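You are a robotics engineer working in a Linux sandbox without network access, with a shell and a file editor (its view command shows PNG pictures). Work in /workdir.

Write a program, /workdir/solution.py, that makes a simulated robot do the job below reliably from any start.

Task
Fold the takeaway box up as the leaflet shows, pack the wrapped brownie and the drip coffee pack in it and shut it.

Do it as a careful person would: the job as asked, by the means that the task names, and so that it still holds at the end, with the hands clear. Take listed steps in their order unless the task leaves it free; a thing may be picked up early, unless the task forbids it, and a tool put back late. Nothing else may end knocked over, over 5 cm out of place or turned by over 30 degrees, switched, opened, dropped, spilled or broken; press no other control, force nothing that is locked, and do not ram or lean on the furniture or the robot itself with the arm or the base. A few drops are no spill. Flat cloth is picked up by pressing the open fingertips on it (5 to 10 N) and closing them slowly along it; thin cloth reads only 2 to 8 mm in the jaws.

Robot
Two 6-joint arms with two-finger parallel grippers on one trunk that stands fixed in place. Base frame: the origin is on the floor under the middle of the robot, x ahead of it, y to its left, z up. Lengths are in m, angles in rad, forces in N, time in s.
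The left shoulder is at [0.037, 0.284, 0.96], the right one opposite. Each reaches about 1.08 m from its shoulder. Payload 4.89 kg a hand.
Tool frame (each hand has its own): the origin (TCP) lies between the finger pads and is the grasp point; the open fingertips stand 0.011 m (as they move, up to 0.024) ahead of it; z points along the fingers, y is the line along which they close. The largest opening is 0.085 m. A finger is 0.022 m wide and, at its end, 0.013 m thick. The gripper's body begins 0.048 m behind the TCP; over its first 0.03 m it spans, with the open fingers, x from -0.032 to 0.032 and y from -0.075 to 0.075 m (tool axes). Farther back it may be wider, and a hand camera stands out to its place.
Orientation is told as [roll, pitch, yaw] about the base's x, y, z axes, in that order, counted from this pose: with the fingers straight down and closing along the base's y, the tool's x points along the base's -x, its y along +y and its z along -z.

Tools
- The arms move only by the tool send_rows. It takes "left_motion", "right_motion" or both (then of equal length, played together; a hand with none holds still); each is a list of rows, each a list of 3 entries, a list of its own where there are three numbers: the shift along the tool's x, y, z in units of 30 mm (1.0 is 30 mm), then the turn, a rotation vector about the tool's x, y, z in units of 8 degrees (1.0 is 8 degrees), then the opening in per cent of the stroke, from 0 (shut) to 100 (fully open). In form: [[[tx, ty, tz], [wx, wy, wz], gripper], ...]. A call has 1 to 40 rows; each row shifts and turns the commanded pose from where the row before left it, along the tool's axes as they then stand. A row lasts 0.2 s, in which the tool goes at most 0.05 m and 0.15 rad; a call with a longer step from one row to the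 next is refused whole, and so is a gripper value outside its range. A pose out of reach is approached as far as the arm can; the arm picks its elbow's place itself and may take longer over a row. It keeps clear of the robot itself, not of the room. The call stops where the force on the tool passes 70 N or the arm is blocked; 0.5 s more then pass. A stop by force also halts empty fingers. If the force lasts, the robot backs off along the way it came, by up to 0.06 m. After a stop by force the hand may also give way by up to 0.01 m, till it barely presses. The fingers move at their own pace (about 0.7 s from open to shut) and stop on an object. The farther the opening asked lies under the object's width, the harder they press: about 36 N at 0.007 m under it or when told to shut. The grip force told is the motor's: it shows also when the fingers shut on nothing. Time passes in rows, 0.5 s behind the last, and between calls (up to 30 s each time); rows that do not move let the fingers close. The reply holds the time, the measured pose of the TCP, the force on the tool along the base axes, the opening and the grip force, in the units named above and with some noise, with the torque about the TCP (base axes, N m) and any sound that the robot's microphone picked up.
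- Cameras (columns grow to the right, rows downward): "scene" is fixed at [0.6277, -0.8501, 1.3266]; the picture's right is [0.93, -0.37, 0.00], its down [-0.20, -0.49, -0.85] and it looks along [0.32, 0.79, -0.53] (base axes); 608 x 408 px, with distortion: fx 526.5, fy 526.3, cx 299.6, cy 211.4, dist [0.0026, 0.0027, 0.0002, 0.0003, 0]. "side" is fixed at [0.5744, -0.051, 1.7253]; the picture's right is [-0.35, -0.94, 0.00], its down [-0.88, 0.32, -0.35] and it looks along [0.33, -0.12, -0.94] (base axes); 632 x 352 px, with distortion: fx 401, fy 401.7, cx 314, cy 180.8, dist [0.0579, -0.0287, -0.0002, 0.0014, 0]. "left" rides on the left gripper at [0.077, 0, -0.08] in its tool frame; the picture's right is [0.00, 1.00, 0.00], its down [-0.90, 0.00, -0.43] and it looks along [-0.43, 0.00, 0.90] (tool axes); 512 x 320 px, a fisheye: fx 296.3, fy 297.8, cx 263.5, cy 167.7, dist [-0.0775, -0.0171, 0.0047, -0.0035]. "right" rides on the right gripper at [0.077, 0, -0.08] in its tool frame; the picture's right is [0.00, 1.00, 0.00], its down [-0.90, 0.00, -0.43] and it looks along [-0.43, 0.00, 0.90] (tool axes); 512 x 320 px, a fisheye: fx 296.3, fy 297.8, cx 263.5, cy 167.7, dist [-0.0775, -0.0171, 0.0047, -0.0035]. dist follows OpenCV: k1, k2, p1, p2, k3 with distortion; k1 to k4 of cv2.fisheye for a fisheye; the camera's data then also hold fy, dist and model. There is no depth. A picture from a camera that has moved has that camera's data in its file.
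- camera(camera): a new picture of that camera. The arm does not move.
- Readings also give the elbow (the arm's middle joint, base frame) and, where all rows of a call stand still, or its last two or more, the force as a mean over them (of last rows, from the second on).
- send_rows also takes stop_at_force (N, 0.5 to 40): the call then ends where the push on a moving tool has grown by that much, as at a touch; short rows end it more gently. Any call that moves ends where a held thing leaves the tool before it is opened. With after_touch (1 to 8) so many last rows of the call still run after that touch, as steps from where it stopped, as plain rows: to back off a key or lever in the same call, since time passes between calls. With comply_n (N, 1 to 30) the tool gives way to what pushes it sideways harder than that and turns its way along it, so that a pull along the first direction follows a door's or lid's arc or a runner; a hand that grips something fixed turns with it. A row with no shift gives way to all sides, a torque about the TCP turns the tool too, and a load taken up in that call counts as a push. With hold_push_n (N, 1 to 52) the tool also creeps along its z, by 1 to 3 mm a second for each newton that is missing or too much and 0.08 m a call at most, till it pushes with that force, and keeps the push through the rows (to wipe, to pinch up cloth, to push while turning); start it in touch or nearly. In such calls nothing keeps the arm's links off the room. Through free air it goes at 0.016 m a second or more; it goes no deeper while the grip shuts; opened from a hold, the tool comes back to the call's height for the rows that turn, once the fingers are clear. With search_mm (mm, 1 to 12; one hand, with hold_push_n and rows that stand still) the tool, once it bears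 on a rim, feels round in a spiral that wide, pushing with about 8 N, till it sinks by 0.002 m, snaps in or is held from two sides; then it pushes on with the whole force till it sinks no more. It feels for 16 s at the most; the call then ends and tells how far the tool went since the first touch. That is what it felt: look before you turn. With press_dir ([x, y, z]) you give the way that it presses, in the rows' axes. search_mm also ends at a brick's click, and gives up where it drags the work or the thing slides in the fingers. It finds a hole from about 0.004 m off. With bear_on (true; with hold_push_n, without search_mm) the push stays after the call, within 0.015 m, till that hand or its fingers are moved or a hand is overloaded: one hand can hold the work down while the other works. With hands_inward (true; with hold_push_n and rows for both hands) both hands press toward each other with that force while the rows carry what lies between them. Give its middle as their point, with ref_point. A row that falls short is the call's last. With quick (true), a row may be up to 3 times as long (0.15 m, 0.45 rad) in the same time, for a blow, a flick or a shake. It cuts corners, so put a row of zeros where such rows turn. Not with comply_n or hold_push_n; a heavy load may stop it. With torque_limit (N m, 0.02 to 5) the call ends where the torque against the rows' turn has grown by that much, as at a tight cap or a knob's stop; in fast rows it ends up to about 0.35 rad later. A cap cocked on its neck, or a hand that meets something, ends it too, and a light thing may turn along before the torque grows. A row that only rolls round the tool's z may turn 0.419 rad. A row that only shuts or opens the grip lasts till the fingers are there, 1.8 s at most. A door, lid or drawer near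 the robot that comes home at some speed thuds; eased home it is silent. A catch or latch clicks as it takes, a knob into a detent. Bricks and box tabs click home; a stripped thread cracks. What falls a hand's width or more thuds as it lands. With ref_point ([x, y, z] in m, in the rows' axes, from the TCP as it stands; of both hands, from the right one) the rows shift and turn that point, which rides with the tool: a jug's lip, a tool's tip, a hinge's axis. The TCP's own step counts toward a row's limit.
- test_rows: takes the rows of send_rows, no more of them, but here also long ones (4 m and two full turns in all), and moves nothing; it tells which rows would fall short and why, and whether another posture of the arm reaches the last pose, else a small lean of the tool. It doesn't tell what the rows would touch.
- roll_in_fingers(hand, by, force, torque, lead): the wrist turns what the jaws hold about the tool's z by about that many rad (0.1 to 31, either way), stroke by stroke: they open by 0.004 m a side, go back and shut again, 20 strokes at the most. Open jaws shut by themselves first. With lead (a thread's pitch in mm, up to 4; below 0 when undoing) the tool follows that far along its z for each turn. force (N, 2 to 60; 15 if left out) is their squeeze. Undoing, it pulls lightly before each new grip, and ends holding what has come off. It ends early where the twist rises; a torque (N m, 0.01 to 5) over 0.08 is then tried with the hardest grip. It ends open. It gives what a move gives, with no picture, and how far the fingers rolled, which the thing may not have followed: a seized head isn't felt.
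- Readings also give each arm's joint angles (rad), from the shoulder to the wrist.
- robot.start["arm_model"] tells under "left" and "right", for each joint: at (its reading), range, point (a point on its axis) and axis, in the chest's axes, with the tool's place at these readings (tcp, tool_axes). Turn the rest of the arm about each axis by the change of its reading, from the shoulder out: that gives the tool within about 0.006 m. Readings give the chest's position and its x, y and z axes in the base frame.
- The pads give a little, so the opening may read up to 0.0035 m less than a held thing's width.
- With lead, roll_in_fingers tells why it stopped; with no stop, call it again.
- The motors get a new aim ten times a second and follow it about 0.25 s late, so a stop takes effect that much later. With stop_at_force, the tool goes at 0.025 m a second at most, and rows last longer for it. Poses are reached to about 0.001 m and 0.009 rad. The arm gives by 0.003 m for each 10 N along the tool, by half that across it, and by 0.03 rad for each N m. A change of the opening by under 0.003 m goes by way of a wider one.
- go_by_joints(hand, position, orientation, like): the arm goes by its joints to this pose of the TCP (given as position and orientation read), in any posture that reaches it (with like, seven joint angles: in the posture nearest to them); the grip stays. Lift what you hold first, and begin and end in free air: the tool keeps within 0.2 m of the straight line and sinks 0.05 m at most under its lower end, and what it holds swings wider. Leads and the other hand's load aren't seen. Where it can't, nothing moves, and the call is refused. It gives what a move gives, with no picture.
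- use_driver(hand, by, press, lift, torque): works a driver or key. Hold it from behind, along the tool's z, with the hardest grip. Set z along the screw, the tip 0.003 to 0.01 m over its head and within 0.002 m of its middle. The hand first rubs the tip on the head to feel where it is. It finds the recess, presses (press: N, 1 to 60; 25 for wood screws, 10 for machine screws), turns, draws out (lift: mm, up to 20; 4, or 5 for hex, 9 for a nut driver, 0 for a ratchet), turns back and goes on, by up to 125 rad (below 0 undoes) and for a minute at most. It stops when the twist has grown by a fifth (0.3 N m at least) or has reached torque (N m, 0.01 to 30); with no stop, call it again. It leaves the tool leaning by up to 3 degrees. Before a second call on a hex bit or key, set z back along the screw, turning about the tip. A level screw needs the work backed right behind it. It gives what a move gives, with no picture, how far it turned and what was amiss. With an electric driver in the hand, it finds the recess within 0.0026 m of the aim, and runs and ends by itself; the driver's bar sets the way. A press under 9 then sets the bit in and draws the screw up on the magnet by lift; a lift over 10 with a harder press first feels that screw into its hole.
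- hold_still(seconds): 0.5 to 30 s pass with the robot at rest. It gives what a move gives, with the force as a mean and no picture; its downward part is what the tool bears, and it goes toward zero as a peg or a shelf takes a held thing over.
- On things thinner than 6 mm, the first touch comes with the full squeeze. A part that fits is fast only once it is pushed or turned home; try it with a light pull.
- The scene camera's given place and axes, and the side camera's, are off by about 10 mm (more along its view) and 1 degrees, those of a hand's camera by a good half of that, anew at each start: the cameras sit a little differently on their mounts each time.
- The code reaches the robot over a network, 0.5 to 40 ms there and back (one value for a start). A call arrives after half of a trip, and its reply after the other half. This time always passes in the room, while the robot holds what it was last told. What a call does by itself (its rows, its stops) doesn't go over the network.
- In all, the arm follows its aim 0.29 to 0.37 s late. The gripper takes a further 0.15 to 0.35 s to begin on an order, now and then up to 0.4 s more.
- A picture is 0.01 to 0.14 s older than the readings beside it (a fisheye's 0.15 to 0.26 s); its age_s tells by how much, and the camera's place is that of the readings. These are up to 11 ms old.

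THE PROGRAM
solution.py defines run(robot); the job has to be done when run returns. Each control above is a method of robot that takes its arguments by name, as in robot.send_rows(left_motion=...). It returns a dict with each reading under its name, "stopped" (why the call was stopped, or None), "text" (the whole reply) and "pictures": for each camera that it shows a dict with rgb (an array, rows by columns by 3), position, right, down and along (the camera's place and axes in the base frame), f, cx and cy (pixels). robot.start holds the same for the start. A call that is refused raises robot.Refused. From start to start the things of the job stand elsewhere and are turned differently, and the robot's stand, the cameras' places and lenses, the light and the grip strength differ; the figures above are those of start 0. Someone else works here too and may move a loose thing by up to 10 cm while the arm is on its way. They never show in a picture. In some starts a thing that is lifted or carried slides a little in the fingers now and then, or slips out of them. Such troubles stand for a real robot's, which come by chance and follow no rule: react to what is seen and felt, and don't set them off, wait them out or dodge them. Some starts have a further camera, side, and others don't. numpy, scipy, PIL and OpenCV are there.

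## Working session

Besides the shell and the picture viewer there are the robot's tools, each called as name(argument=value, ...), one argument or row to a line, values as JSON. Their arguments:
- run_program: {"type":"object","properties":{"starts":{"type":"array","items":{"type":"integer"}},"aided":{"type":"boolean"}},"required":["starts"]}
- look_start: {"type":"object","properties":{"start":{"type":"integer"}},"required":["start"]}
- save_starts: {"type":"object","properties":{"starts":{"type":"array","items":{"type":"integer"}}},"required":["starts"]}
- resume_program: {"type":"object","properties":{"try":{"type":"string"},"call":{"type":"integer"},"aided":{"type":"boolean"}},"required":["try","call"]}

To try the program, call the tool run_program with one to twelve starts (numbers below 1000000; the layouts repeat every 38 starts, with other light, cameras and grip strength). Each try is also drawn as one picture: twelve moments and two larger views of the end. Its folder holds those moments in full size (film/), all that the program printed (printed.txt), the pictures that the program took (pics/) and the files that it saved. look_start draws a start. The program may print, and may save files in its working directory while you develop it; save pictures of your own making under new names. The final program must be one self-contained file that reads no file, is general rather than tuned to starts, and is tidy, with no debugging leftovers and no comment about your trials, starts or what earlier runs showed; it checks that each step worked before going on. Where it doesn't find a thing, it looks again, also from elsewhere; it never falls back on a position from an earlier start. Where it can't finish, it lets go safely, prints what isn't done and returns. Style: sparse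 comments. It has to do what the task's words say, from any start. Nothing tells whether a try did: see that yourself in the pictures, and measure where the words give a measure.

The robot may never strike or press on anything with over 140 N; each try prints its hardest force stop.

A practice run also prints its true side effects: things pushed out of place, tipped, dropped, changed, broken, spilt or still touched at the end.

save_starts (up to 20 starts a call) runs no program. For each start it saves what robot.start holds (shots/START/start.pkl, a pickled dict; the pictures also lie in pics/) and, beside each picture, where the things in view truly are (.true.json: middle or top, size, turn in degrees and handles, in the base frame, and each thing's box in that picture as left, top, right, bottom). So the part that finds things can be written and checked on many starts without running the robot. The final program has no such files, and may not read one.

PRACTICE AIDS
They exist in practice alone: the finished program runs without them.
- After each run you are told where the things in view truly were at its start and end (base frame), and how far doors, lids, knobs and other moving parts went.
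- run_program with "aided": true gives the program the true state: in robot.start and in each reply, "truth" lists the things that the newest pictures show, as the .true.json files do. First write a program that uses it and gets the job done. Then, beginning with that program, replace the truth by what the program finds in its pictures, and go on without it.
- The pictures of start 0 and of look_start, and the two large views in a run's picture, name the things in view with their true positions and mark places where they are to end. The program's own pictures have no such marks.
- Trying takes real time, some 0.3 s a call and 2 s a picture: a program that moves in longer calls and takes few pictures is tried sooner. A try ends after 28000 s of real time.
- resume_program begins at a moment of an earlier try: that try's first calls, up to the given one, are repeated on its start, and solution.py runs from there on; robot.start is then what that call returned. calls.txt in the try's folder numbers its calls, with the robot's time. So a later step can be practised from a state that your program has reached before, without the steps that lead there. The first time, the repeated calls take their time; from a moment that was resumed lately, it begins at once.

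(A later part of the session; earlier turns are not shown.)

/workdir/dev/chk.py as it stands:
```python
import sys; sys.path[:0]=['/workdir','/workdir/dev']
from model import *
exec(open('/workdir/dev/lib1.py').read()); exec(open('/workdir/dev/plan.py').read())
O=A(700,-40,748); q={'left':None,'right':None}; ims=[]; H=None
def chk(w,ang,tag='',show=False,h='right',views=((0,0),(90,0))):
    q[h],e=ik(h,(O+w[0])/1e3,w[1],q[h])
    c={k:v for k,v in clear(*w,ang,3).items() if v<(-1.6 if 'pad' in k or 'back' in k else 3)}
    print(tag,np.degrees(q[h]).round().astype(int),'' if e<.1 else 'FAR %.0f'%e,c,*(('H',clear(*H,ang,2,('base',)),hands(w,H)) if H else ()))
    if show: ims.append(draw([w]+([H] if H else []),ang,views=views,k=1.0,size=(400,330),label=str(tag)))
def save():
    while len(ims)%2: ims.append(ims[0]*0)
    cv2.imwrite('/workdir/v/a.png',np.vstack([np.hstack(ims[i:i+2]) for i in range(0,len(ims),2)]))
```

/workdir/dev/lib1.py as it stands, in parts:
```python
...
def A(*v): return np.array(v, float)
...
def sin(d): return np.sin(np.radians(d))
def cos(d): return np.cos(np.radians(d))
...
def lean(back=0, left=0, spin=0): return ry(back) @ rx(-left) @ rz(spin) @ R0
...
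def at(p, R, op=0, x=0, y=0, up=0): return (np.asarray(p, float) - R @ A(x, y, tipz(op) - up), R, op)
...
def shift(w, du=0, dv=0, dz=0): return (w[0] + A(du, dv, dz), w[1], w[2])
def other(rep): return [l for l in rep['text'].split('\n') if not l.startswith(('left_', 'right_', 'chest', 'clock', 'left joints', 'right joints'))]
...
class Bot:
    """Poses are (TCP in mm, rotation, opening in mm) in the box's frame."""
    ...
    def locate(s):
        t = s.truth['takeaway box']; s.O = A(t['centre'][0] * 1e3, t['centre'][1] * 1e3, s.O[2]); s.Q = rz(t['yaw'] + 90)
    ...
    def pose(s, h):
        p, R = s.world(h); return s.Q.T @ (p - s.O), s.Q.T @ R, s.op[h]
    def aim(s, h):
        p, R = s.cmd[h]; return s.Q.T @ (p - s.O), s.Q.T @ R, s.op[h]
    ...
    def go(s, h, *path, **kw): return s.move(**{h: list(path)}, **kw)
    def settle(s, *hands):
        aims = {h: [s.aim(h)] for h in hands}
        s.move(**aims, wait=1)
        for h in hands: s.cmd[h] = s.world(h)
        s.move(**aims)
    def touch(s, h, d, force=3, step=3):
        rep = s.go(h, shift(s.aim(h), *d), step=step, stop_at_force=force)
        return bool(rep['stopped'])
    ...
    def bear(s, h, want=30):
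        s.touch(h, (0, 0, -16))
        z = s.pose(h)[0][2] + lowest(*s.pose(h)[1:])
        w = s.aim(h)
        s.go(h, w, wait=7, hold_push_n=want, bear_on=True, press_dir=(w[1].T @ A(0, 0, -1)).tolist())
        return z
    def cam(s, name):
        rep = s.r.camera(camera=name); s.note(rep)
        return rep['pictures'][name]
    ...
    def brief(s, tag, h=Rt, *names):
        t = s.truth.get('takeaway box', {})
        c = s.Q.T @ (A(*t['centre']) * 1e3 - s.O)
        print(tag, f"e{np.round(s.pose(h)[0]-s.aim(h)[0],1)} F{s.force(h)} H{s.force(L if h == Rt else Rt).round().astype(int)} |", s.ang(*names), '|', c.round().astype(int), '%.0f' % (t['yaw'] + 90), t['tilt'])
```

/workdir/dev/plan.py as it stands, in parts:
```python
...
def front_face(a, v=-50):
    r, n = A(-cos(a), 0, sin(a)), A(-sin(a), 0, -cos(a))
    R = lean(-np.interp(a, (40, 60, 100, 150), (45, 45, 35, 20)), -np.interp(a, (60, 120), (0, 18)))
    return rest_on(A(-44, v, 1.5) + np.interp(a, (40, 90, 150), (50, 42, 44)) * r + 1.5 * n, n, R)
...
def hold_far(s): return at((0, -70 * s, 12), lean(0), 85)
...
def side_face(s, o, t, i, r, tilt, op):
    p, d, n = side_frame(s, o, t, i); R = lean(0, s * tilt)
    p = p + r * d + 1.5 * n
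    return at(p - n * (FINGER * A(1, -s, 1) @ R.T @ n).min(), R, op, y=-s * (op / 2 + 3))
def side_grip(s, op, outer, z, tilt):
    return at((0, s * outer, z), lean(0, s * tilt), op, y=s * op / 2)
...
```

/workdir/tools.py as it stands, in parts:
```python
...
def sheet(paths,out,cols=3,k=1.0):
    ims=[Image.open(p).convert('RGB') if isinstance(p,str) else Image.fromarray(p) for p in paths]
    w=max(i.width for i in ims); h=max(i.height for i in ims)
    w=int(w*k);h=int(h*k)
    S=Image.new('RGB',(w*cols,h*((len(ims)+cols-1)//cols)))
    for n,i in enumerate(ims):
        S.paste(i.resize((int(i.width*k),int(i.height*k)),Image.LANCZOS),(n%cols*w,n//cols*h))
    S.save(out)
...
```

```bash
cd /workdir; cat > dev/e23.py <<'EOF'
def run(robot):
    b = Bot(robot); b.locate(); s = -1; N = ('oR', 'tR', 'iR', 'F', 'B', 'eFR')
    S = lambda *k: side_face(s, *k)
    w = S(25, 38, 55, 34, 30, 48)
    b.go(Rt, shift(b.aim(Rt), dv=25 * s, dz=20), shift(w, dv=15 * s, dz=20), w)
    for k in ((45, 45, 58, 34, 30, 48), (65, 50, 62, 34, 30, 48), (85, 55, 65, 34, 28, 48), (91, 68, 72, 36, 22, 48), (91, 80, 80, 38, 12, 36)):
        b.go(Rt, S(*k), step=6); b.brief(str(k[:3]), Rt, *N)
    for op, z, l in ((20, 23, 4), (0, 23, 0)):
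        w = side_grip(s, max(op, 9.7), 90 if op else 89.5, z, l)
        b.go(Rt, (w[0], w[1], op), step=5, wait=4); b.brief(f'op {op}', Rt, *N); print('   ', b.last['right_opening'], b.last['right_grasp_force'])
    b.go(Rt, shift(b.aim(Rt), dz=-4), step=2, wait=1); b.brief('down', Rt, *N)
    w = b.pose(Rt); b.go(Rt, (w[0], w[1], 30), wait=3); b.brief('open', Rt, *N)
    b.go(Rt, shift(b.aim(Rt), dz=70)); b.cam('right'); b.brief('off', Rt, *N)
EOF
cat dev/lib1.py dev/plan.py dev/e23.py > solution.py; tail -1 runs/029_start2/calls.txt
```

```text
131 211.0 s camera
```

resume_program(
  try="029_start2",
  call=131,
  aided=true,
)

```text
start 2: the program ran to its end; ended at 231 s after 14 calls; force stops 1, the hardest at 75 N; side effects: takeaway box is still touched; picture: runs/030_start2/film.png
truly, at the start (base frame, m): takeaway box middle [0.75, -0.04, 0.749], turned -90.0 degrees; wrapped brownie middle [0.855, 0.251, 0.756], turned 109.0 degrees; takeaway box inside top [0.754, -0.04, 0.751], turned -90.0 degrees; drip coffee pack middle [0.904, -0.25, 0.756], turned -167.0 degrees; takeaway box left inner wall middle [0.75, 0.141, 0.749], turned to -0.0 degrees (shut 90.0, open 0.0); takeaway box left wall top middle [0.75, 0.11, 0.749], turned to -0.0 degrees (shut 90.0, open 0.0); takeaway box left front ear middle [0.679, 0.064, 0.749], turned to -0.0 degrees (shut 90.0, open 0.0); takeaway box right inner wall middle [0.75, -0.221, 0.749], turned to -0.0 degrees (shut 90.0, open 0.0); takeaway box left outer wall middle [0.75, 0.078, 0.749], turned to 0.0 degrees (shut 90.0, open 0.0); takeaway box right front ear middle [0.679, -0.144, 0.749], turned to -0.0 degrees (shut 90.0, open 0.0); takeaway box right wall top middle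 [0.75, -0.19, 0.749], turned to -0.0 degrees (shut 90.0, open 0.0); takeaway box right outer wall middle [0.75, -0.158, 0.749], turned to 0.0 degrees (shut 90.0, open 0.0); takeaway box left back ear middle [0.821, 0.064, 0.749], turned to 0.0 degrees (shut 90.0, open 0.0); takeaway box right back ear middle [0.821, -0.144, 0.749], turned to 0.0 degrees (shut 90.0, open 0.0); takeaway box front wall middle [0.677, -0.04, 0.749], turned to 0.0 degrees (shut 90.0, open 0.0); takeaway box left lid wing middle [0.894, 0.058, 0.749], turned to 0.0 degrees (shut 90.0, open 0.0)
truly, at the end (base frame, m): takeaway box middle [0.7, -0.021, 0.749], turned -87.0 degrees; wrapped brownie middle [0.856, 0.25, 0.756], turned 109.0 degrees; takeaway box inside top [0.704, -0.021, 0.751], turned -87.0 degrees; drip coffee pack middle [0.905, -0.251, 0.756], turned -167.0 degrees; takeaway box left outer wall middle [0.694, 0.096, 0.749], turned to 0.0 degrees (shut 90.0, open 0.0); takeaway box left back ear middle [0.749, 0.085, 0.775], turned to -1.4 degrees (shut 90.0, open 0.0); takeaway box back wall middle [0.755, -0.018, 0.777], turned to 68.3 degrees (shut 90.0, open 0.0); takeaway box left front ear middle [0.639, 0.079, 0.774], turned to -0.5 degrees (shut 90.0, open 0.0); takeaway box right inner wall middle [0.707, -0.134, 0.814], turned to 63.6 degrees (shut 90.0, open 0.0); takeaway box front wall middle [0.645, -0.025, 0.776], turned to 65.5 degrees (shut 90.0, open 0.0); takeaway box left wall top middle [0.692, 0.128, 0.75], turned to 0.2 degrees (shut 90.0, open 0.0); takeaway box right lid wing middle [0.8, -0.114, 0.834], turned to 0.5 degrees (shut 90.0, open 0.0); takeaway box right wall top middle [0.708, -0.154, 0.792], turned to 31.4 degrees (shut 90.0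, open 0.0); takeaway box right back ear middle [0.742, -0.107, 0.782], turned to 81.6 degrees (shut 90.0, open 0.0); takeaway box right front ear middle [0.667, -0.11, 0.782], turned to 84.5 degrees (shut 90.0, open 0.0); takeaway box left lid wing middle [0.789, 0.081, 0.834], turned to -0.0 degrees (shut 90.0, open 0.0)
truly, parts that move: takeaway box left inner wall turns from 90 (shut) to 0 (open) degrees: -0 at the start, -0 to -0 on the way, 0 at the end; takeaway box left wall top turns from 90 (shut) to 0 (open) degrees: -0 at the start, -0 to 0.3 on the way, 0.2 at the end; takeaway box left front ear turns from 90 (shut) to 0 (open) degrees: -0 at the start, -0.5 to -0 on the way, -0.5 at the end; takeaway box right inner wall turns from 90 (shut) to 0 (open) degrees: -0 at the start, -0 to 106.8 on the way, 63.6 at the end; takeaway box left outer wall turns from 90 (shut) to 0 (open) degrees: 0 at the start, 0 to 0.1 on the way, 0 at the end; takeaway box right front ear turns from 90 (shut) to 0 (open) degrees: -0 at the start, -0 to 148.1 on the way, 84.5 at the end; takeaway box right wall top turns from 90 (shut) to 0 (open) degrees: -0 at the start, -0 to 80.5 on the way, 31.4 at the end; takeaway box right outer wall turns from 90 (shut) to 0 (open) degrees: 0 at the start, 0 to 81.9 on the way, 41.9 at the end
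(45, 45, 58) e[-0.2  1.3 -1.2] F[-0.5 -0.2  0.1] H[-1  0  6] | B=60.5 F=65.4 iR=61.0 tR=48.5 eFR=81.1 oR=39.1 | [0 0 1] 3 0
(65, 50, 62) e[ 1.2 -1.6  3.4] F[-0.6 -9.5  8.7] H[0 2 5] | B=60.5 F=65.4 iR=62.6 tR=50.8 eFR=81.1 oR=47.8 | [0 4 1] 3 0
(85, 55, 65) e[ 2.  -8.3  8.9] F[ -3.9 -21.7  20.7] H[ 0 11  8] | B=60.3 F=65.3 iR=65.9 tR=56.8 eFR=81.1 oR=42.5 | [ 1 20  1] 3 0
   (false loss) stopped in row 3 (right hand): the
(91, 68, 72) e[ 2.9  3.  18. ] F[-1.3  8.8 38.3] H[1 0 2] | B=61.1 F=65.4 iR=79.4 tR=42.4 eFR=107.6 oR=60.9 | [ 2 18  1] 3 0
(91, 80, 80) e[ 3.   7.5 27.8] F[-5.7 15.6 56.6] H[-1  0  0] | B=60.9 F=65.0 iR=102.4 tR=19.0 eFR=104.1 oR=62.0 | [ 2 18  1] 3 0
op 20 e[ 3.1  9.7 26.1] F[-4.  20.  54.3] H[ 0 -1  2] | B=63.7 F=67.3 iR=106.8 tR=13.6 eFR=119.8 oR=70.2 | [ 2 17  1] 3 0
    0.0437 30.8
op 0 e[ 4.   9.9 27.2] F[-4.1 20.4 57. ] H[1 0 2] | B=65.7 F=68.9 iR=106.1 tR=14.1 eFR=127.1 oR=73.4 | [ 4 11  1] 3 0
    0.0432 29.4
down e[ 4.1 10.  30.7] F[-3.4 22.4 63.7] H[0 0 1] | B=66.3 F=69.2 iR=106.0 tR=14.1 eFR=128.7 oR=74.0 | [ 4 10  1] 3 0
open e[0.9 1.7 2.9] F[-1.9  1.5 13.9] H[ 0 -1  2] | B=73.3 F=76.1 iR=105.2 tR=14.1 eFR=148.1 oR=81.9 | [ 4 10  1] 3 0
   (false loss) stopped in row 2 (right hand): the
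off e[1.5 0.5 0.7] F[-0.1  0.  -0.3] H[-1  0  2] | B=68.3 F=65.5 iR=63.6 tR=31.4 eFR=84.5 | [ 5 10  1] 3 0
```

```bash
cd /workdir; cat > /tmp/c.py <<'EOF'
exec(open('/workdir/dev/chk.py').read())
s=-1; H=hold_far(-1)
base=dict(F=65,B=58,lid=-21,eFR=84,eBR=82)
for k in ((34,40,58,34,30,48),(45,45,58,34,30,48),(65,50,62,34,30,48),(45,45,58,34,20,0),(65,50,62,34,15,0),(85,55,65,34,15,0),(88,58,66,34,15,48),(91,68,72,36,15,48),(91,80,80,38,10,36)):
    chk(side_face(s,*k),dict(base,oR=k[0],tR=k[1],iR=k[2]),k,True,views=((0,0),))
ims[:]=[np.hstack(ims[i:i+2]) for i in range(0,8,2)]
save()
EOF
python /tmp/c.py
```

```text
(34, 40, 58, 34, 30, 48) [ -2  36  97 132  60  -3]  {} H {} (100.3, 'cpl-')
(45, 45, 58, 34, 30, 48) [ -1  37  97 133  60  -1]  {} H {} (84.3, 'cpl-')
(65, 50, 62, 34, 30, 48) [  1  38  96 134  60   2]  {} H {} (59.0, 'cpl-')
(45, 45, 58, 34, 20, 0) [  4  35  93 130  70   5]  {} H {} (73.7, 'cpl-')
(65, 50, 62, 34, 15, 0) [  9  37  90 129  75   9]  {} H {} (42.8, 'cpl-')
(85, 55, 65, 34, 15, 0) [ 10  39  89 131  75  11]  {'iR:pad-': -2.9, 'iR:back-': -3.6} H {} (21.2, 'cpl-')
(88, 58, 66, 34, 15, 48) [  9  39  91 132  75   9]  {} H {} (24.7, 'cpl-')
(91, 68, 72, 36, 15, 48) [  8  40  91 133  75   9]  {} H {} (24.5, 'cpl-')
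(91, 80, 80, 38, 10, 36) [ 10  40  90 132  80  10]  {'tR:kn+': 1.7, 'iR:kn+': 1.7} H {} (23.4, 'cpl-')
```

View /workdir/v/a.png

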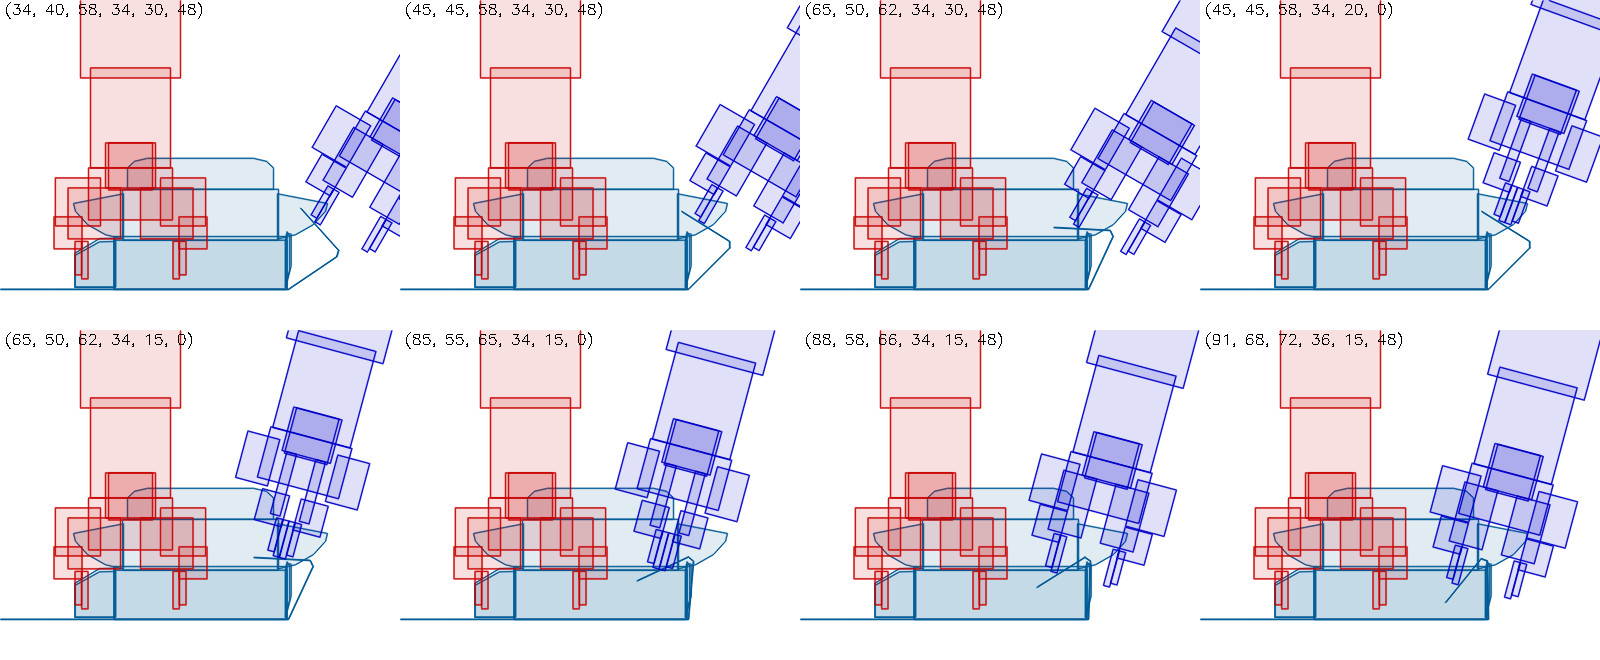

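```bash
cd /workdir; ls runs/030_start2/film runs/030_start2/pics runs/029_start2/pics runs/028_start2/pics; python -c "
from tools import *
sheet(glob.glob('runs/029_start2/pics/*right.png')[-1:]+glob.glob('runs/030_start2/pics/*right.png')[-1:],'v/a.png',cols=2,k=1.5)
"
```

```text
runs/028_start2/pics:
182_right.json
182_right.png

runs/029_start2/pics:
170_right.json
170_right.png

runs/030_start2/film:
00_181s.png
01_181s.png
02_192s.png
03_192s.png
04_204s.png
05_204s.png
06_214s.png
07_214s.png
08_226s.png
09_226s.png
10_231s.png
11_231s.png

runs/030_start2/pics:
171_right.json
171_right.png
187_right.json
187_right.png
```

View /workdir/v/a.png

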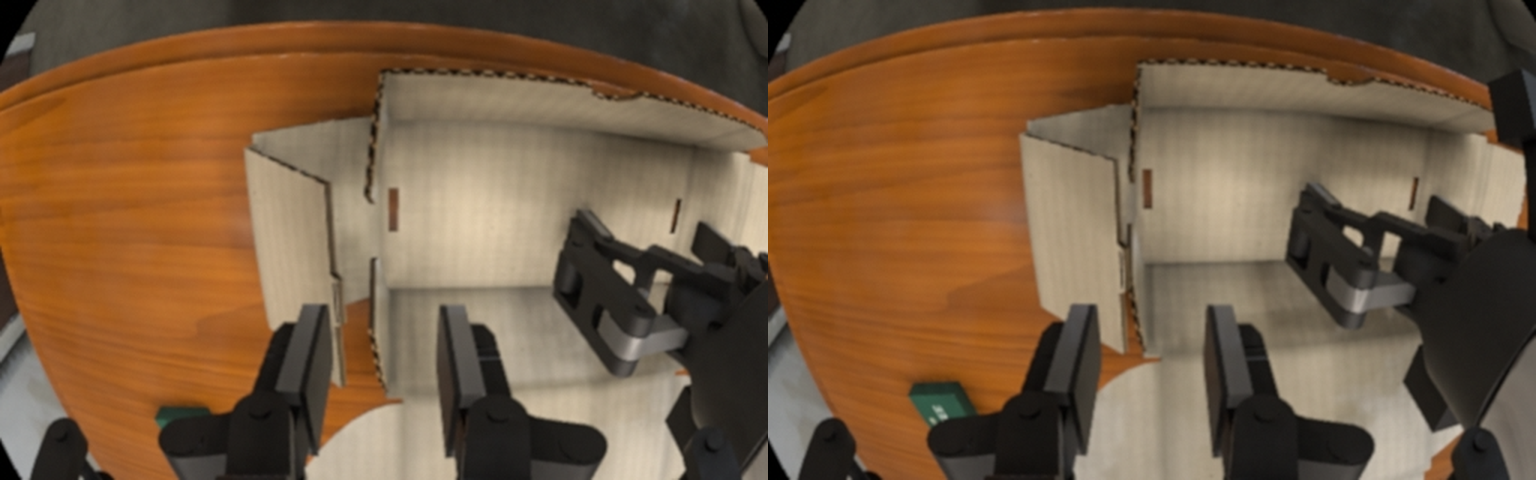

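```bash
cd /workdir; cat > dev/e23.py <<'EOF'
def run(robot):
    b = Bot(robot); b.locate(); s = -1; N = ('oR', 'tR', 'iR', 'F', 'B', 'eFR')
    b.go(L, shift(b.aim(L), dz=8)); b.bear(L, 35); b.locate()
    S = lambda *k: side_face(s, *k)
    w = S(25, 38, 55, 34, 15, 0)
    b.go(Rt, shift(b.aim(Rt), dv=25 * s, dz=20), shift(w, dv=15 * s, dz=20), w)
    for k in ((45, 42, 58, 34, 15, 0), (65, 44, 58, 34, 15, 0), (80, 48, 60, 34, 25, 0), (80, 48, 60, 34, 25, 55), (90, 55, 65, 34, 22, 52), (91, 68, 72, 36, 18, 48), (91, 80, 80, 38, 10, 36)):
        b.go(Rt, S(*k), step=6); b.brief(str(k[:3]), Rt, *N)
    for op, z, l in ((20, 23, 4), (0, 23, 0)):
        w = side_grip(s, max(op, 9.7), 90 if op else 89.5, z, l)
        b.go(Rt, (w[0], w[1], op), step=5, wait=4); b.brief(f'op {op}', Rt, *N); print('   ', b.last['right_opening'], b.last['right_grasp_force'])
    b.go(Rt, shift(b.aim(Rt), dz=-4), step=2, wait=1); b.brief('down', Rt, *N)
    w = b.pose(Rt); b.go(Rt, (w[0], w[1], 30), wait=3); b.brief('open', Rt, *N)
    b.go(Rt, shift(b.aim(Rt), dz=70)); b.cam('right'); b.brief('off', Rt, *N)
EOF
cat dev/lib1.py dev/plan.py dev/e23.py > solution.py
```

```text
(no output)
```

resume_program(
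  try="029_start2",
  call=131,
  aided=true,
)

```text
start 2: the program ran to its end; ended at 235 s after 18 calls; force stops 0; side effects: takeaway box is still touched; takeaway box left side is still touched; picture: runs/031_start2/film.png
truly, at the start (base frame, m): takeaway box middle [0.75, -0.04, 0.749], turned -90.0 degrees; wrapped brownie middle [0.855, 0.251, 0.756], turned 109.0 degrees; takeaway box inside top [0.754, -0.04, 0.751], turned -90.0 degrees; drip coffee pack middle [0.904, -0.25, 0.756], turned -167.0 degrees; takeaway box left inner wall middle [0.75, 0.141, 0.749], turned to -0.0 degrees (shut 90.0, open 0.0); takeaway box left wall top middle [0.75, 0.11, 0.749], turned to -0.0 degrees (shut 90.0, open 0.0); takeaway box left front ear middle [0.679, 0.064, 0.749], turned to -0.0 degrees (shut 90.0, open 0.0); takeaway box right inner wall middle [0.75, -0.221, 0.749], turned to -0.0 degrees (shut 90.0, open 0.0); takeaway box left outer wall middle [0.75, 0.078, 0.749], turned to 0.0 degrees (shut 90.0, open 0.0); takeaway box right front ear middle [0.679, -0.144, 0.749], turned to -0.0 degrees (shut 90.0, open 0.0); takeaway box right wall top middle [0.75, -0.19, 0.749], turned to -0.0 degrees (shut 90.0, open 0.0); takeaway box right outer wall middle [0.75, -0.158, 0.749], turned to 0.0 degrees (shut 90.0, open 0.0); takeaway box left back ear middle [0.821, 0.064, 0.749], turned to 0.0 degrees (shut 90.0, open 0.0); takeaway box right back ear middle [0.821, -0.144, 0.749], turned to 0.0 degrees (shut 90.0, open 0.0); takeaway box front wall middle [0.677, -0.04, 0.749], turned to 0.0 degrees (shut 90.0, open 0.0); takeaway box left lid wing middle [0.894, 0.058, 0.749], turned to 0.0 degrees (shut 90.0, open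 0.0)
truly, at the end (base frame, m): takeaway box middle [0.697, -0.031, 0.749], turned -87.0 degrees; wrapped brownie middle [0.856, 0.251, 0.756], turned 109.0 degrees; takeaway box inside top [0.701, -0.031, 0.751], turned -87.0 degrees; drip coffee pack middle [0.905, -0.25, 0.756], turned -167.0 degrees; takeaway box left outer wall middle [0.691, 0.086, 0.749], turned to -0.0 degrees (shut 90.0, open 0.0); takeaway box left back ear middle [0.749, 0.075, 0.773], turned to -1.4 degrees (shut 90.0, open 0.0); takeaway box back wall middle [0.755, -0.028, 0.775], turned to 62.5 degrees (shut 90.0, open 0.0); takeaway box right inner wall middle [0.704, -0.159, 0.804], turned to 55.4 degrees (shut 90.0, open 0.0); takeaway box left front ear middle [0.636, 0.07, 0.774], turned to -0.5 degrees (shut 90.0, open 0.0); takeaway box front wall middle [0.641, -0.034, 0.775], turned to 64.9 degrees (shut 90.0, open 0.0); takeaway box right front ear middle [0.663, -0.121, 0.782], turned to 80.9 degrees (shut 90.0, open 0.0); takeaway box left wall top middle [0.69, 0.118, 0.749], turned to 0.3 degrees (shut 90.0, open 0.0); takeaway box right back ear middle [0.742, -0.117, 0.782], turned to 81.4 degrees (shut 90.0, open 0.0); takeaway box right wall top middle [0.705, -0.173, 0.778], turned to 41.6 degrees (shut 90.0, open 0.0); takeaway box right outer wall middle [0.703, -0.146, 0.762], turned to 25.3 degrees (shut 90.0, open 0.0); takeaway box right lid wing middle [0.804, -0.123, 0.829], turned to 0.5 degrees (shut 90.0, open 0.0)
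truly, parts that move: takeaway box left inner wall turns from 90 (shut) to 0 (open) degrees: -0 at the start, -0 to -0 on the way, 0 at the end; takeaway box left wall top turns from 90 (shut) to 0 (open) degrees: -0 at the start, -0 to 0.3 on the way, 0.3 at the end; takeaway box left front ear turns from 90 (shut) to 0 (open) degrees: -0 at the start, -0.5 to -0 on the way, -0.5 at the end; takeaway box right inner wall turns from 90 (shut) to 0 (open) degrees: -0 at the start, -0 to 76.7 on the way, 55.4 at the end; takeaway box left outer wall turns from 90 (shut) to 0 (open) degrees: 0 at the start, 0 to 0 on the way, -0 at the end; takeaway box right front ear turns from 90 (shut) to 0 (open) degrees: -0 at the start, -0 to 85.1 on the way, 80.9 at the end; takeaway box right wall top turns from 90 (shut) to 0 (open) degrees: -0 at the start, -0 to 61.3 on the way, 41.6 at the end; takeaway box right outer wall turns from 90 (shut) to 0 (open) degrees: 0 at the start, 0 to 47.5 on the way, 25.3 at the end
(45, 42, 58) e[-1.4  0.2  0.4] F[ 0.   0.2 -0.2] H[-10   2  35] | B=60.5 F=65.4 iR=58.9 tR=46.5 eFR=81.1 oR=38.0 | [0 0 1] 3 0
(65, 44, 58) e[-1.  -0.4  1.8] F[ 0.2 -0.6  0.8] H[-10   3  35] | B=60.5 F=65.4 iR=64.8 tR=51.3 eFR=81.1 oR=38.0 | [0 0 1] 3 0
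(80, 48, 60) e[-0.3 -1.   3.7] F[-0.6  0.6  5.8] H[-8  2 34] | B=59.9 F=65.2 iR=69.5 tR=53.0 eFR=83.7 oR=47.5 | [1 0 1] 3 0
(80, 48, 60) e[-0.3  0.1  2.6] F[ 0.9 -0.5  4. ] H[-8  3 36] | B=70.1 F=65.5 iR=76.7 tR=48.5 eFR=76.2 oR=22.7 | [1 0 1] 3 0
(90, 55, 65) e[0.5 0.1 0.9] F[-1.6 -1.3  2.9] H[-7  2 33] | B=63.0 F=65.5 iR=74.2 tR=50.0 eFR=76.2 oR=37.8 | [1 0 1] 3 0
(91, 68, 72) e[0.8 0.  1.2] F[-1.7 -0.6  3.7] H[-7  2 34] | B=62.9 F=65.4 iR=72.6 tR=51.5 eFR=76.6 oR=38.5 | [1 0 1] 3 0
(91, 80, 80) e[ 1.1 -1.3  3.3] F[-0.2 -1.8  7.7] H[-6  2 33] | B=62.9 F=65.5 iR=68.8 tR=55.3 eFR=75.3 oR=37.9 | [1 0 1] 3 0
op 20 e[ 0.5 -0.   3.6] F[-0.7 -0.8  8.9] H[-6  2 34] | B=62.2 F=64.6 iR=62.2 tR=61.3 eFR=85.1 oR=42.2 | [1 0 1] 3 0
    0.0351 8.1
op 0 e[0.5 0.9 3.4] F[3.7 1.  6.4] H[-6  2 33] | B=62.4 F=64.8 iR=71.9 tR=52.0 eFR=82.2 oR=41.7 | [1 0 1] 3 0
    0.0358 7.8
down e[0.5 0.4 5.4] F[ 0.3 -0.3  9.5] H[-5  1 34] | B=62.5 F=64.9 iR=72.0 tR=52.0 eFR=81.0 oR=41.0 | [1 0 1] 3 0
open e[-0.5 -0.2  0.6] F[-1.6 -0.2  2.8] H[-6  2 35] | B=62.5 F=64.9 iR=71.7 tR=52.4 eFR=80.9 oR=40.4 | [1 0 1] 3 0
   (false loss) stopped in row 2 (right hand): the
off e[-2.2 -0.5  1. ] F[-0.4  1.  -0.6] H[-5  2 33] | B=62.5 F=64.9 iR=55.4 tR=41.6 eFR=80.9 oR=25.3 | [1 0 1] 3 0
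```

```bash
cd /workdir; cat >> dev/plan.py <<'EOF'
def cage(s, o, r, op, tilt):
    p = A(0, 88 * s, 1.5) + r * A(0, s * cos(o), sin(o)) + 1.5 * A(0, s * sin(o), -cos(o))
    return at(p, lean(0, s * tilt), op, y=s * op / 2)
EOF
cat > /tmp/c.py <<'EOF'
exec(open('/workdir/dev/chk.py').read())
s=-1; H=hold_far(-1)
base=dict(F=65,B=58,lid=-21,eFR=84,eBR=82)
for k,c in (((34,40,58),(25,48,80,45)),((50,40,58),(50,42,80,45)),((70,40,58),(70,36,80,42)),((90,40,58),(90,32,80,42)),((90,40,58),(90,32,56,40)),((90,55,70),(90,30,42,20)),((90,70,80),(90,27,30,2)),((90,80,95),(90,25,13,0))):
    chk(cage(s,*c),dict(base,oR=k[0],tR=k[1],iR=k[2]),(k,c),True,views=((0,0),))
ims[:]=[np.hstack(ims[i:i+2]) for i in range(0,8,2)]
save()
EOF
python /tmp/c.py
```

```text
((34, 40, 58), (25, 48, 80, 45)) [ -3  41  99 136  45  -5]  {} H {} (64.1, 'cpl-')
((50, 40, 58), (50, 42, 80, 45)) [ -2  40  98 136  45  -3]  {} H {} (48.1, 'cpl-')
((70, 40, 58), (70, 36, 80, 42)) [  0  40  97 137  48   0]  {} H {} (30.1, 'cpl-')
((90, 40, 58), (90, 32, 80, 42)) [  1  41  96 138  48   2]  {} H {} (17.9, 'cpl-')
((90, 40, 58), (90, 32, 56, 40)) [  1  40  97 138  50   1]  {} H {} (33.4, 'fol-')
((90, 55, 70), (90, 30, 42, 20)) [  8  39  92 134  70   8]  {} H {} (23.2, 'cpl-')
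((90, 70, 80), (90, 27, 30, 2)) [ 14  41  86 128  88  14]  {} H {} (4.4, 'cpl-')
((90, 80, 95), (90, 25, 13, 0)) [ 14  41  86 127  90  14]  {} H {} (13.0, 'cpl-')
```

View /workdir/v/a.png

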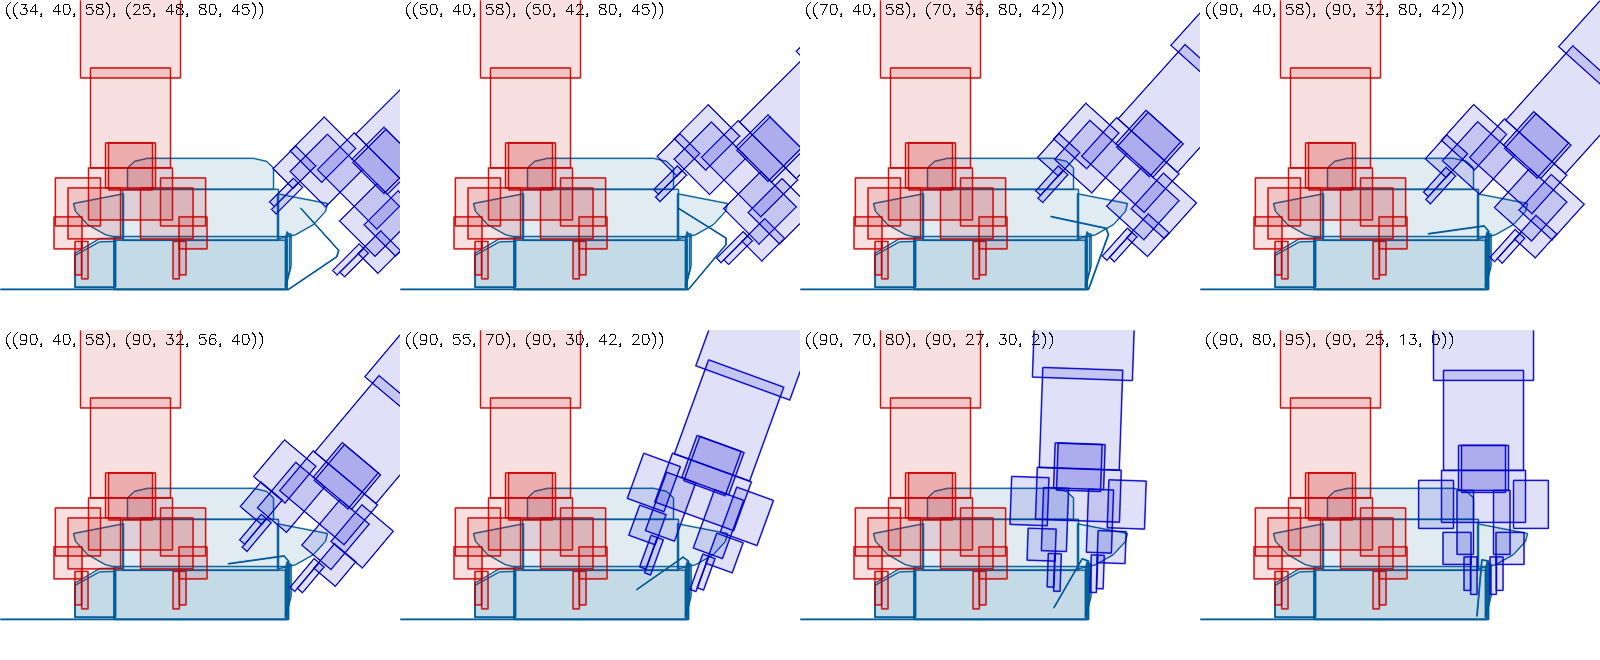

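```bash
cd /workdir; cat > dev/e23.py <<'EOF'
def run(robot):
    b = Bot(robot); b.locate(); s = -1; N = ('oR', 'tR', 'iR', 'F', 'B', 'eFR')
    b.go(L, shift(b.aim(L), dz=8)); b.go(L, shift(hold_far(s), dv=8)); b.bear(L, 35); b.locate()
    w = cage(s, 22, 48, 80, 45)
    b.go(Rt, shift(b.aim(Rt), dv=40 * s, dz=20), shift(w, dv=35 * s, dz=35), w)
    for seg in (((35, 46, 80, 45), (50, 42, 80, 45), (70, 36, 80, 42), (90, 32, 80, 42)), ((90, 32, 56, 40),), ((90, 30, 42, 22),), ((90, 27, 30, 8),), ((90, 25, 18, 3),)):
        b.go(Rt, *[cage(s, *k) for k in seg], step=8, wait=1); b.brief(str(seg[-1]), Rt, *N)
    w = cage(s, 90, 24, 9.7, 0)
    b.go(Rt, (w[0], w[1], 0), step=5, wait=4); b.brief('shut', Rt, *N); print('   ', b.last['right_opening'], b.last['right_grasp_force'])
    b.go(Rt, shift(b.aim(Rt), dz=-4), step=2, wait=1); b.brief('down', Rt, *N)
    w = b.pose(Rt); b.go(Rt, (w[0], w[1], 30), wait=3); b.brief('open', Rt, *N)
    b.go(Rt, shift(b.aim(Rt), dz=70)); b.cam('right'); b.brief('off', Rt, *N)
EOF
cat dev/lib1.py dev/plan.py dev/e23.py > solution.py
```

```text
(no output)
```

resume_program(
  try="029_start2",
  call=131,
  aided=true,
)

```text
start 2: the program ran to its end; ended at 231 s after 15 calls; force stops 0; side effects: takeaway box is still touched; takeaway box left side is still touched; picture: runs/032_start2/film.png
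truly, at the start (base frame, m): takeaway box middle [0.75, -0.04, 0.749], turned -90.0 degrees; wrapped brownie middle [0.855, 0.251, 0.756], turned 109.0 degrees; takeaway box inside top [0.754, -0.04, 0.751], turned -90.0 degrees; drip coffee pack middle [0.904, -0.25, 0.756], turned -167.0 degrees; takeaway box left inner wall middle [0.75, 0.141, 0.749], turned to -0.0 degrees (shut 90.0, open 0.0); takeaway box left wall top middle [0.75, 0.11, 0.749], turned to -0.0 degrees (shut 90.0, open 0.0); takeaway box left front ear middle [0.679, 0.064, 0.749], turned to -0.0 degrees (shut 90.0, open 0.0); takeaway box right inner wall middle [0.75, -0.221, 0.749], turned to -0.0 degrees (shut 90.0, open 0.0); takeaway box left outer wall middle [0.75, 0.078, 0.749], turned to 0.0 degrees (shut 90.0, open 0.0); takeaway box right front ear middle [0.679, -0.144, 0.749], turned to -0.0 degrees (shut 90.0, open 0.0); takeaway box right wall top middle [0.75, -0.19, 0.749], turned to -0.0 degrees (shut 90.0, open 0.0); takeaway box right outer wall middle [0.75, -0.158, 0.749], turned to 0.0 degrees (shut 90.0, open 0.0); takeaway box left back ear middle [0.821, 0.064, 0.749], turned to 0.0 degrees (shut 90.0, open 0.0); takeaway box right back ear middle [0.821, -0.144, 0.749], turned to 0.0 degrees (shut 90.0, open 0.0); takeaway box front wall middle [0.677, -0.04, 0.749], turned to 0.0 degrees (shut 90.0, open 0.0); takeaway box left lid wing middle [0.894, 0.058, 0.749], turned to 0.0 degrees (shut 90.0, open 0.0)
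truly, at the end (base frame, m): takeaway box middle [0.697, -0.031, 0.749], turned -87.0 degrees; wrapped brownie middle [0.856, 0.251, 0.756], turned 109.0 degrees; takeaway box inside top [0.701, -0.031, 0.751], turned -87.0 degrees; drip coffee pack middle [0.905, -0.25, 0.756], turned -167.0 degrees; takeaway box left outer wall middle [0.691, 0.086, 0.749], turned to -0.0 degrees (shut 90.0, open 0.0); takeaway box right wall top middle [0.702, -0.116, 0.809], turned to 70.8 degrees (shut 90.0, open 0.0); takeaway box left front ear middle [0.636, 0.07, 0.774], turned to -0.5 degrees (shut 90.0, open 0.0); takeaway box left back ear middle [0.749, 0.076, 0.773], turned to -1.4 degrees (shut 90.0, open 0.0); takeaway box left wall top middle [0.689, 0.119, 0.749], turned to 0.6 degrees (shut 90.0, open 0.0); takeaway box right inner wall middle [0.701, -0.113, 0.782], turned to 108.1 degrees (shut 90.0, open 0.0); takeaway box right outer wall middle [0.702, -0.119, 0.779], turned to 89.3 degrees (shut 90.0, open 0.0); takeaway box right front ear middle [0.663, -0.118, 0.782], turned to 89.0 degrees (shut 90.0, open 0.0); takeaway box right back ear middle [0.742, -0.114, 0.783], turned to 89.0 degrees (shut 90.0, open 0.0); takeaway box front wall middle [0.641, -0.034, 0.775], turned to 64.4 degrees (shut 90.0, open 0.0); takeaway box back wall middle [0.755, -0.028, 0.775], turned to 60.5 degrees (shut 90.0, open 0.0); takeaway box left inner wall middle [0.688, 0.15, 0.75], turned to 0.0 degrees (shut 90.0, open 0.0)
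truly, parts that move: takeaway box left inner wall turns from 90 (shut) to 0 (open) degrees: -0 at the start, -0 to -0 on the way, 0 at the end; takeaway box left wall top turns from 90 (shut) to 0 (open) degrees: -0 at the start, -0 to 0.6 on the way, 0.6 at the end; takeaway box left front ear turns from 90 (shut) to 0 (open) degrees: -0 at the start, -0.5 to -0 on the way, -0.5 at the end; takeaway box right inner wall turns from 90 (shut) to 0 (open) degrees: -0 at the start, -0 to 109.5 on the way, 108.1 at the end; takeaway box left outer wall turns from 90 (shut) to 0 (open) degrees: 0 at the start, -0.1 to 0 on the way, -0 at the end; takeaway box right front ear turns from 90 (shut) to 0 (open) degrees: -0 at the start, -0 to 89.4 on the way, 89 at the end; takeaway box right wall top turns from 90 (shut) to 0 (open) degrees: -0 at the start, -0 to 74.1 on the way, 70.8 at the end; takeaway box right outer wall turns from 90 (shut) to 0 (open) degrees: 0 at the start, 0 to 90 on the way, 89.3 at the end
(90, 32, 80, 42) e[-0.9  0.   1.2] F[-0.5 -1.2  0.4] H[-7  2 35] | B=60.5 F=64.7 iR=55.4 tR=41.9 eFR=88.2 oR=87.8 | [0 0 1] 3 0
(90, 32, 56, 40) e[-0.2 -0.5  1.3] F[ 0.6 -1.3  1.9] H[-7  1 35] | B=60.5 F=64.7 iR=55.4 tR=41.9 eFR=88.3 oR=88.0 | [1 0 1] 3 0
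(90, 30, 42, 22) e[-0.  -0.7  1.5] F[-0.2 -0.6 -0.4] H[-7  3 35] | B=60.5 F=64.6 iR=64.2 tR=52.6 eFR=88.2 oR=87.8 | [1 0 1] 3 0
(90, 27, 30, 8) e[-0.6 -0.7  0.2] F[ 0.2 -1.6  2. ] H[-5  1 34] | B=60.5 F=64.6 iR=78.9 tR=62.9 eFR=87.1 oR=85.5 | [1 0 1] 3 0
(90, 25, 18, 3) e[ 0.4 -0.6  0.4] F[-0.2 -1.6  1.8] H[-6  0 33] | B=60.5 F=64.4 iR=92.7 tR=74.1 eFR=89.4 oR=90.0 | [1 0 1] 3 0
shut e[ 0.2 -0.7  1.1] F[-2.1  1.9  4.1] H[-6  1 34] | B=60.5 F=64.4 iR=109.4 tR=70.8 eFR=89.2 oR=89.6 | [1 0 1] 3 0
    0.0094 33.9
down e[ 0.4 -0.4  5. ] F[-1.  -0.7  9.6] H[-5  1 34] | B=60.5 F=64.4 iR=109.5 tR=70.7 eFR=89.4 oR=90.0 | [1 0 1] 3 0
open e[-0.6  0.1  0.6] F[-0.7  0.7 -0.3] H[-4  0 34] | B=60.5 F=64.4 iR=108.1 tR=70.8 eFR=89.0 oR=89.3 | [1 0 1] 3 0
off e[0.9 1.5 1.7] F[-0.6  0.4 -0.1] H[-4  2 34] | B=60.5 F=64.4 iR=108.1 tR=70.8 eFR=89.0 oR=89.3 | [1 0 1] 3 0
```

```bash
cd /workdir; tail -1 runs/032_start2/calls.txt; cat > dev/e24.py <<'EOF'
def run(robot):
    b = Bot(robot); b.locate(); s = -1; N = ('oR', 'tR', 'iR', 'F', 'B', 'eFR')
    w = at((0, 84 * s, 70), lean(0, 0 * s))
    b.go(Rt, shift(w, dz=10), w, wait=3); b.settle(Rt)
    b.touch(Rt, (0, 0, -14)); b.brief('touch', Rt, *N); print(b.pose(Rt)[0][2] - 23.9)
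    for i in range(5):
        rep = b.go(Rt, shift(b.aim(Rt), dz=-2), step=2, wait=1); b.brief('down', Rt, *N); print(other(rep)[1:3])
    b.go(Rt, shift(b.aim(Rt), dz=35)); b.brief('off', Rt, *N)
    F = lambda a: front_face(a, -55)
    b.go(Rt, shift(b.aim(Rt), du=-90), shift(F(50), -15, 0, 30), F(50))
    for top in (80, 90, 96):
        b.go(Rt, *[F(a) for a in np.arange(54, top + 1, 8)], F(top), step=8); b.brief(f'in {top}', Rt, *N)
        b.go(Rt, *[F(a) for a in np.arange(top, 50, -8)], step=10); b.brief('off', Rt, *N)
EOF
cat dev/lib1.py dev/plan.py dev/e24.py > solution.py
```

```text
146 231.2 s camera
```

resume_program(
  try="032_start2",
  call=146,
  aided=true,
)

```text
start 2: the program ran to its end; ended at 255 s after 17 calls; force stops 0; side effects: takeaway box is still touched; takeaway box left side is still touched; picture: runs/033_start2/film.png
truly, at the start (base frame, m): takeaway box middle [0.75, -0.04, 0.749], turned -90.0 degrees; wrapped brownie middle [0.855, 0.251, 0.756], turned 109.0 degrees; takeaway box inside top [0.754, -0.04, 0.751], turned -90.0 degrees; drip coffee pack middle [0.904, -0.25, 0.756], turned -167.0 degrees; takeaway box left inner wall middle [0.75, 0.141, 0.749], turned to -0.0 degrees (shut 90.0, open 0.0); takeaway box left wall top middle [0.75, 0.11, 0.749], turned to -0.0 degrees (shut 90.0, open 0.0); takeaway box left front ear middle [0.679, 0.064, 0.749], turned to -0.0 degrees (shut 90.0, open 0.0); takeaway box right inner wall middle [0.75, -0.221, 0.749], turned to -0.0 degrees (shut 90.0, open 0.0); takeaway box left outer wall middle [0.75, 0.078, 0.749], turned to 0.0 degrees (shut 90.0, open 0.0); takeaway box right front ear middle [0.679, -0.144, 0.749], turned to -0.0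 degrees (shut 90.0, open 0.0); takeaway box right wall top middle [0.75, -0.19, 0.749], turned to -0.0 degrees (shut 90.0, open 0.0); takeaway box right outer wall middle [0.75, -0.158, 0.749], turned to 0.0 degrees (shut 90.0, open 0.0); takeaway box left back ear middle [0.821, 0.064, 0.749], turned to 0.0 degrees (shut 90.0, open 0.0); takeaway box right back ear middle [0.821, -0.144, 0.749], turned to 0.0 degrees (shut 90.0, open 0.0); takeaway box front wall middle [0.677, -0.04, 0.749], turned to 0.0 degrees (shut 90.0, open 0.0); takeaway box left lid wing middle [0.894, 0.058, 0.749], turned to 0.0 degrees (shut 90.0, open 0.0)
truly, at the end (base frame, m): takeaway box middle [0.698, -0.031, 0.749], turned -87.0 degrees; wrapped brownie middle [0.856, 0.251, 0.756], turned 109.0 degrees; takeaway box inside top [0.702, -0.031, 0.751], turned -87.0 degrees; drip coffee pack middle [0.905, -0.25, 0.756], turned -167.0 degrees; takeaway box left outer wall middle [0.692, 0.086, 0.749], turned to -0.0 degrees (shut 90.0, open 0.0); takeaway box left front ear middle [0.637, 0.07, 0.774], turned to -0.5 degrees (shut 90.0, open 0.0); takeaway box left back ear middle [0.75, 0.075, 0.773], turned to -1.4 degrees (shut 90.0, open 0.0); takeaway box right front ear middle [0.664, -0.12, 0.782], turned to 84.5 degrees (shut 90.0, open 0.0); takeaway box left wall top middle [0.69, 0.118, 0.749], turned to 0.6 degrees (shut 90.0, open 0.0); takeaway box front wall middle [0.642, -0.034, 0.776], turned to 65.5 degrees (shut 90.0, open 0.0); takeaway box back wall middle [0.756, -0.028, 0.775], turned to 60.6 degrees (shut 90.0, open 0.0); takeaway box left inner wall middle [0.688, 0.15, 0.75], turned to 0.0 degrees (shut 90.0, open 0.0); takeaway box right inner wall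 middle [0.703, -0.134, 0.812], turned to 62.9 degrees (shut 90.0, open 0.0); takeaway box right outer wall middle [0.703, -0.139, 0.771], turned to 47.3 degrees (shut 90.0, open 0.0); takeaway box right wall top middle [0.704, -0.159, 0.796], turned to 41.6 degrees (shut 90.0, open 0.0); takeaway box left lid wing middle [0.798, 0.072, 0.826], turned to -0.0 degrees (shut 90.0, open 0.0)
truly, parts that move: takeaway box left inner wall turns from 90 (shut) to 0 (open) degrees: -0 at the start, -0 to -0 on the way, 0 at the end; takeaway box left wall top turns from 90 (shut) to 0 (open) degrees: -0 at the start, -0 to 0.6 on the way, 0.6 at the end; takeaway box left front ear turns from 90 (shut) to 0 (open) degrees: -0 at the start, -0.5 to -0 on the way, -0.5 at the end; takeaway box right inner wall turns from 90 (shut) to 0 (open) degrees: -0 at the start, -0 to 109.6 on the way, 62.9 at the end; takeaway box left outer wall turns from 90 (shut) to 0 (open) degrees: 0 at the start, -0.1 to 0 on the way, -0 at the end; takeaway box right front ear turns from 90 (shut) to 0 (open) degrees: -0 at the start, -0 to 89.4 on the way, 84.5 at the end; takeaway box right wall top turns from 90 (shut) to 0 (open) degrees: -0 at the start, -0 to 71.6 on the way, 41.6 at the end; takeaway box right outer wall turns from 90 (shut) to 0 (open) degrees: 0 at the start, 0 to 90 on the way, 47.3 at the end
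touch e[0. 0. 0.] F[-0.5  0.1  0.6] H[-5  1 33] | iR=73.8 tR=48.3 eFR=83.2 F=64.5 B=60.4 oR=48.2 | [0 0 1] 3 0
61.59999999999999
down e[-0.1  0.1  1.5] F[-1.8 -0.3  3.2] H[-5  2 33] | iR=73.8 tR=48.4 eFR=83.2 F=64.5 B=60.4 oR=48.3 | [0 0 1] 3 0
[]
down e[-0.2  0.3  2.7] F[-0.8  1.2  7.7] H[-3  2 33] | iR=75.4 tR=46.9 eFR=83.2 F=64.5 B=60.5 oR=48.6 | [0 0 1] 3 0
[]
down e[-0.2  0.8  4.5] F[-3.4  1.1 10.9] H[-3  2 33] | iR=77.8 tR=44.5 eFR=83.2 F=64.5 B=60.4 oR=49.4 | [0 0 1] 3 0
[]
down e[-0.2  0.7  6.4] F[ 0.5  1.7 13. ] H[-3  1 34] | iR=79.3 tR=43.1 eFR=83.2 F=64.5 B=60.5 oR=49.6 | [0 0 1] 3 0
[]
down e[-0.1  1.   8.2] F[-1.6  1.7 16.9] H[-3  1 34] | iR=81.4 tR=41.1 eFR=83.2 F=64.5 B=60.5 oR=50.1 | [0 0 1] 3 0
[]
off e[-0.8  0.  -1.8] F[ 1.1 -0.3  0.4] H[-4  2 34] | iR=62.9 tR=41.6 eFR=83.2 F=64.5 B=60.6 oR=48.4 | [0 0 1] 3 0
in 80 e[-0.5 -0.7 -0.5] F[-1.7  0.7 -0.8] H[-4  2 33] | iR=62.9 tR=41.6 eFR=83.2 F=78.8 B=60.6 oR=48.4 | [1 0 1] 3 0
off e[-1.  -1.7  0.1] F[-0.4  0.3  0.1] H[-4  0 33] | iR=62.9 tR=41.6 eFR=83.2 F=65.5 B=60.6 oR=48.4 | [1 0 1] 3 0
in 90 e[-1.4  0.7 -0.2] F[-1.6  0.3 -0.5] H[-4  1 34] | iR=62.9 tR=41.6 eFR=83.2 F=87.3 B=60.6 oR=48.4 | [1 0 1] 3 0
off e[-0.  -0.6  0.1] F[ 0.   0.5 -0.1] H[-4  1 33] | iR=62.9 tR=41.6 eFR=83.2 F=65.5 B=60.6 oR=48.4 | [1 0 1] 3 0
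in 96 e[-2.2  1.5 -0.1] F[-0.8  0.2 -0.3] H[-2  0 34] | iR=62.9 tR=41.6 eFR=87.2 F=92.5 B=60.6 oR=47.3 | [1 0 1] 3 0
off e[-0.3 -0.5 -0.2] F[-0.  -0.3 -1.3] H[-2  2 32] | iR=62.9 tR=41.6 eFR=84.5 F=65.5 B=60.6 oR=47.3 | [1 0 1] 3 0
```

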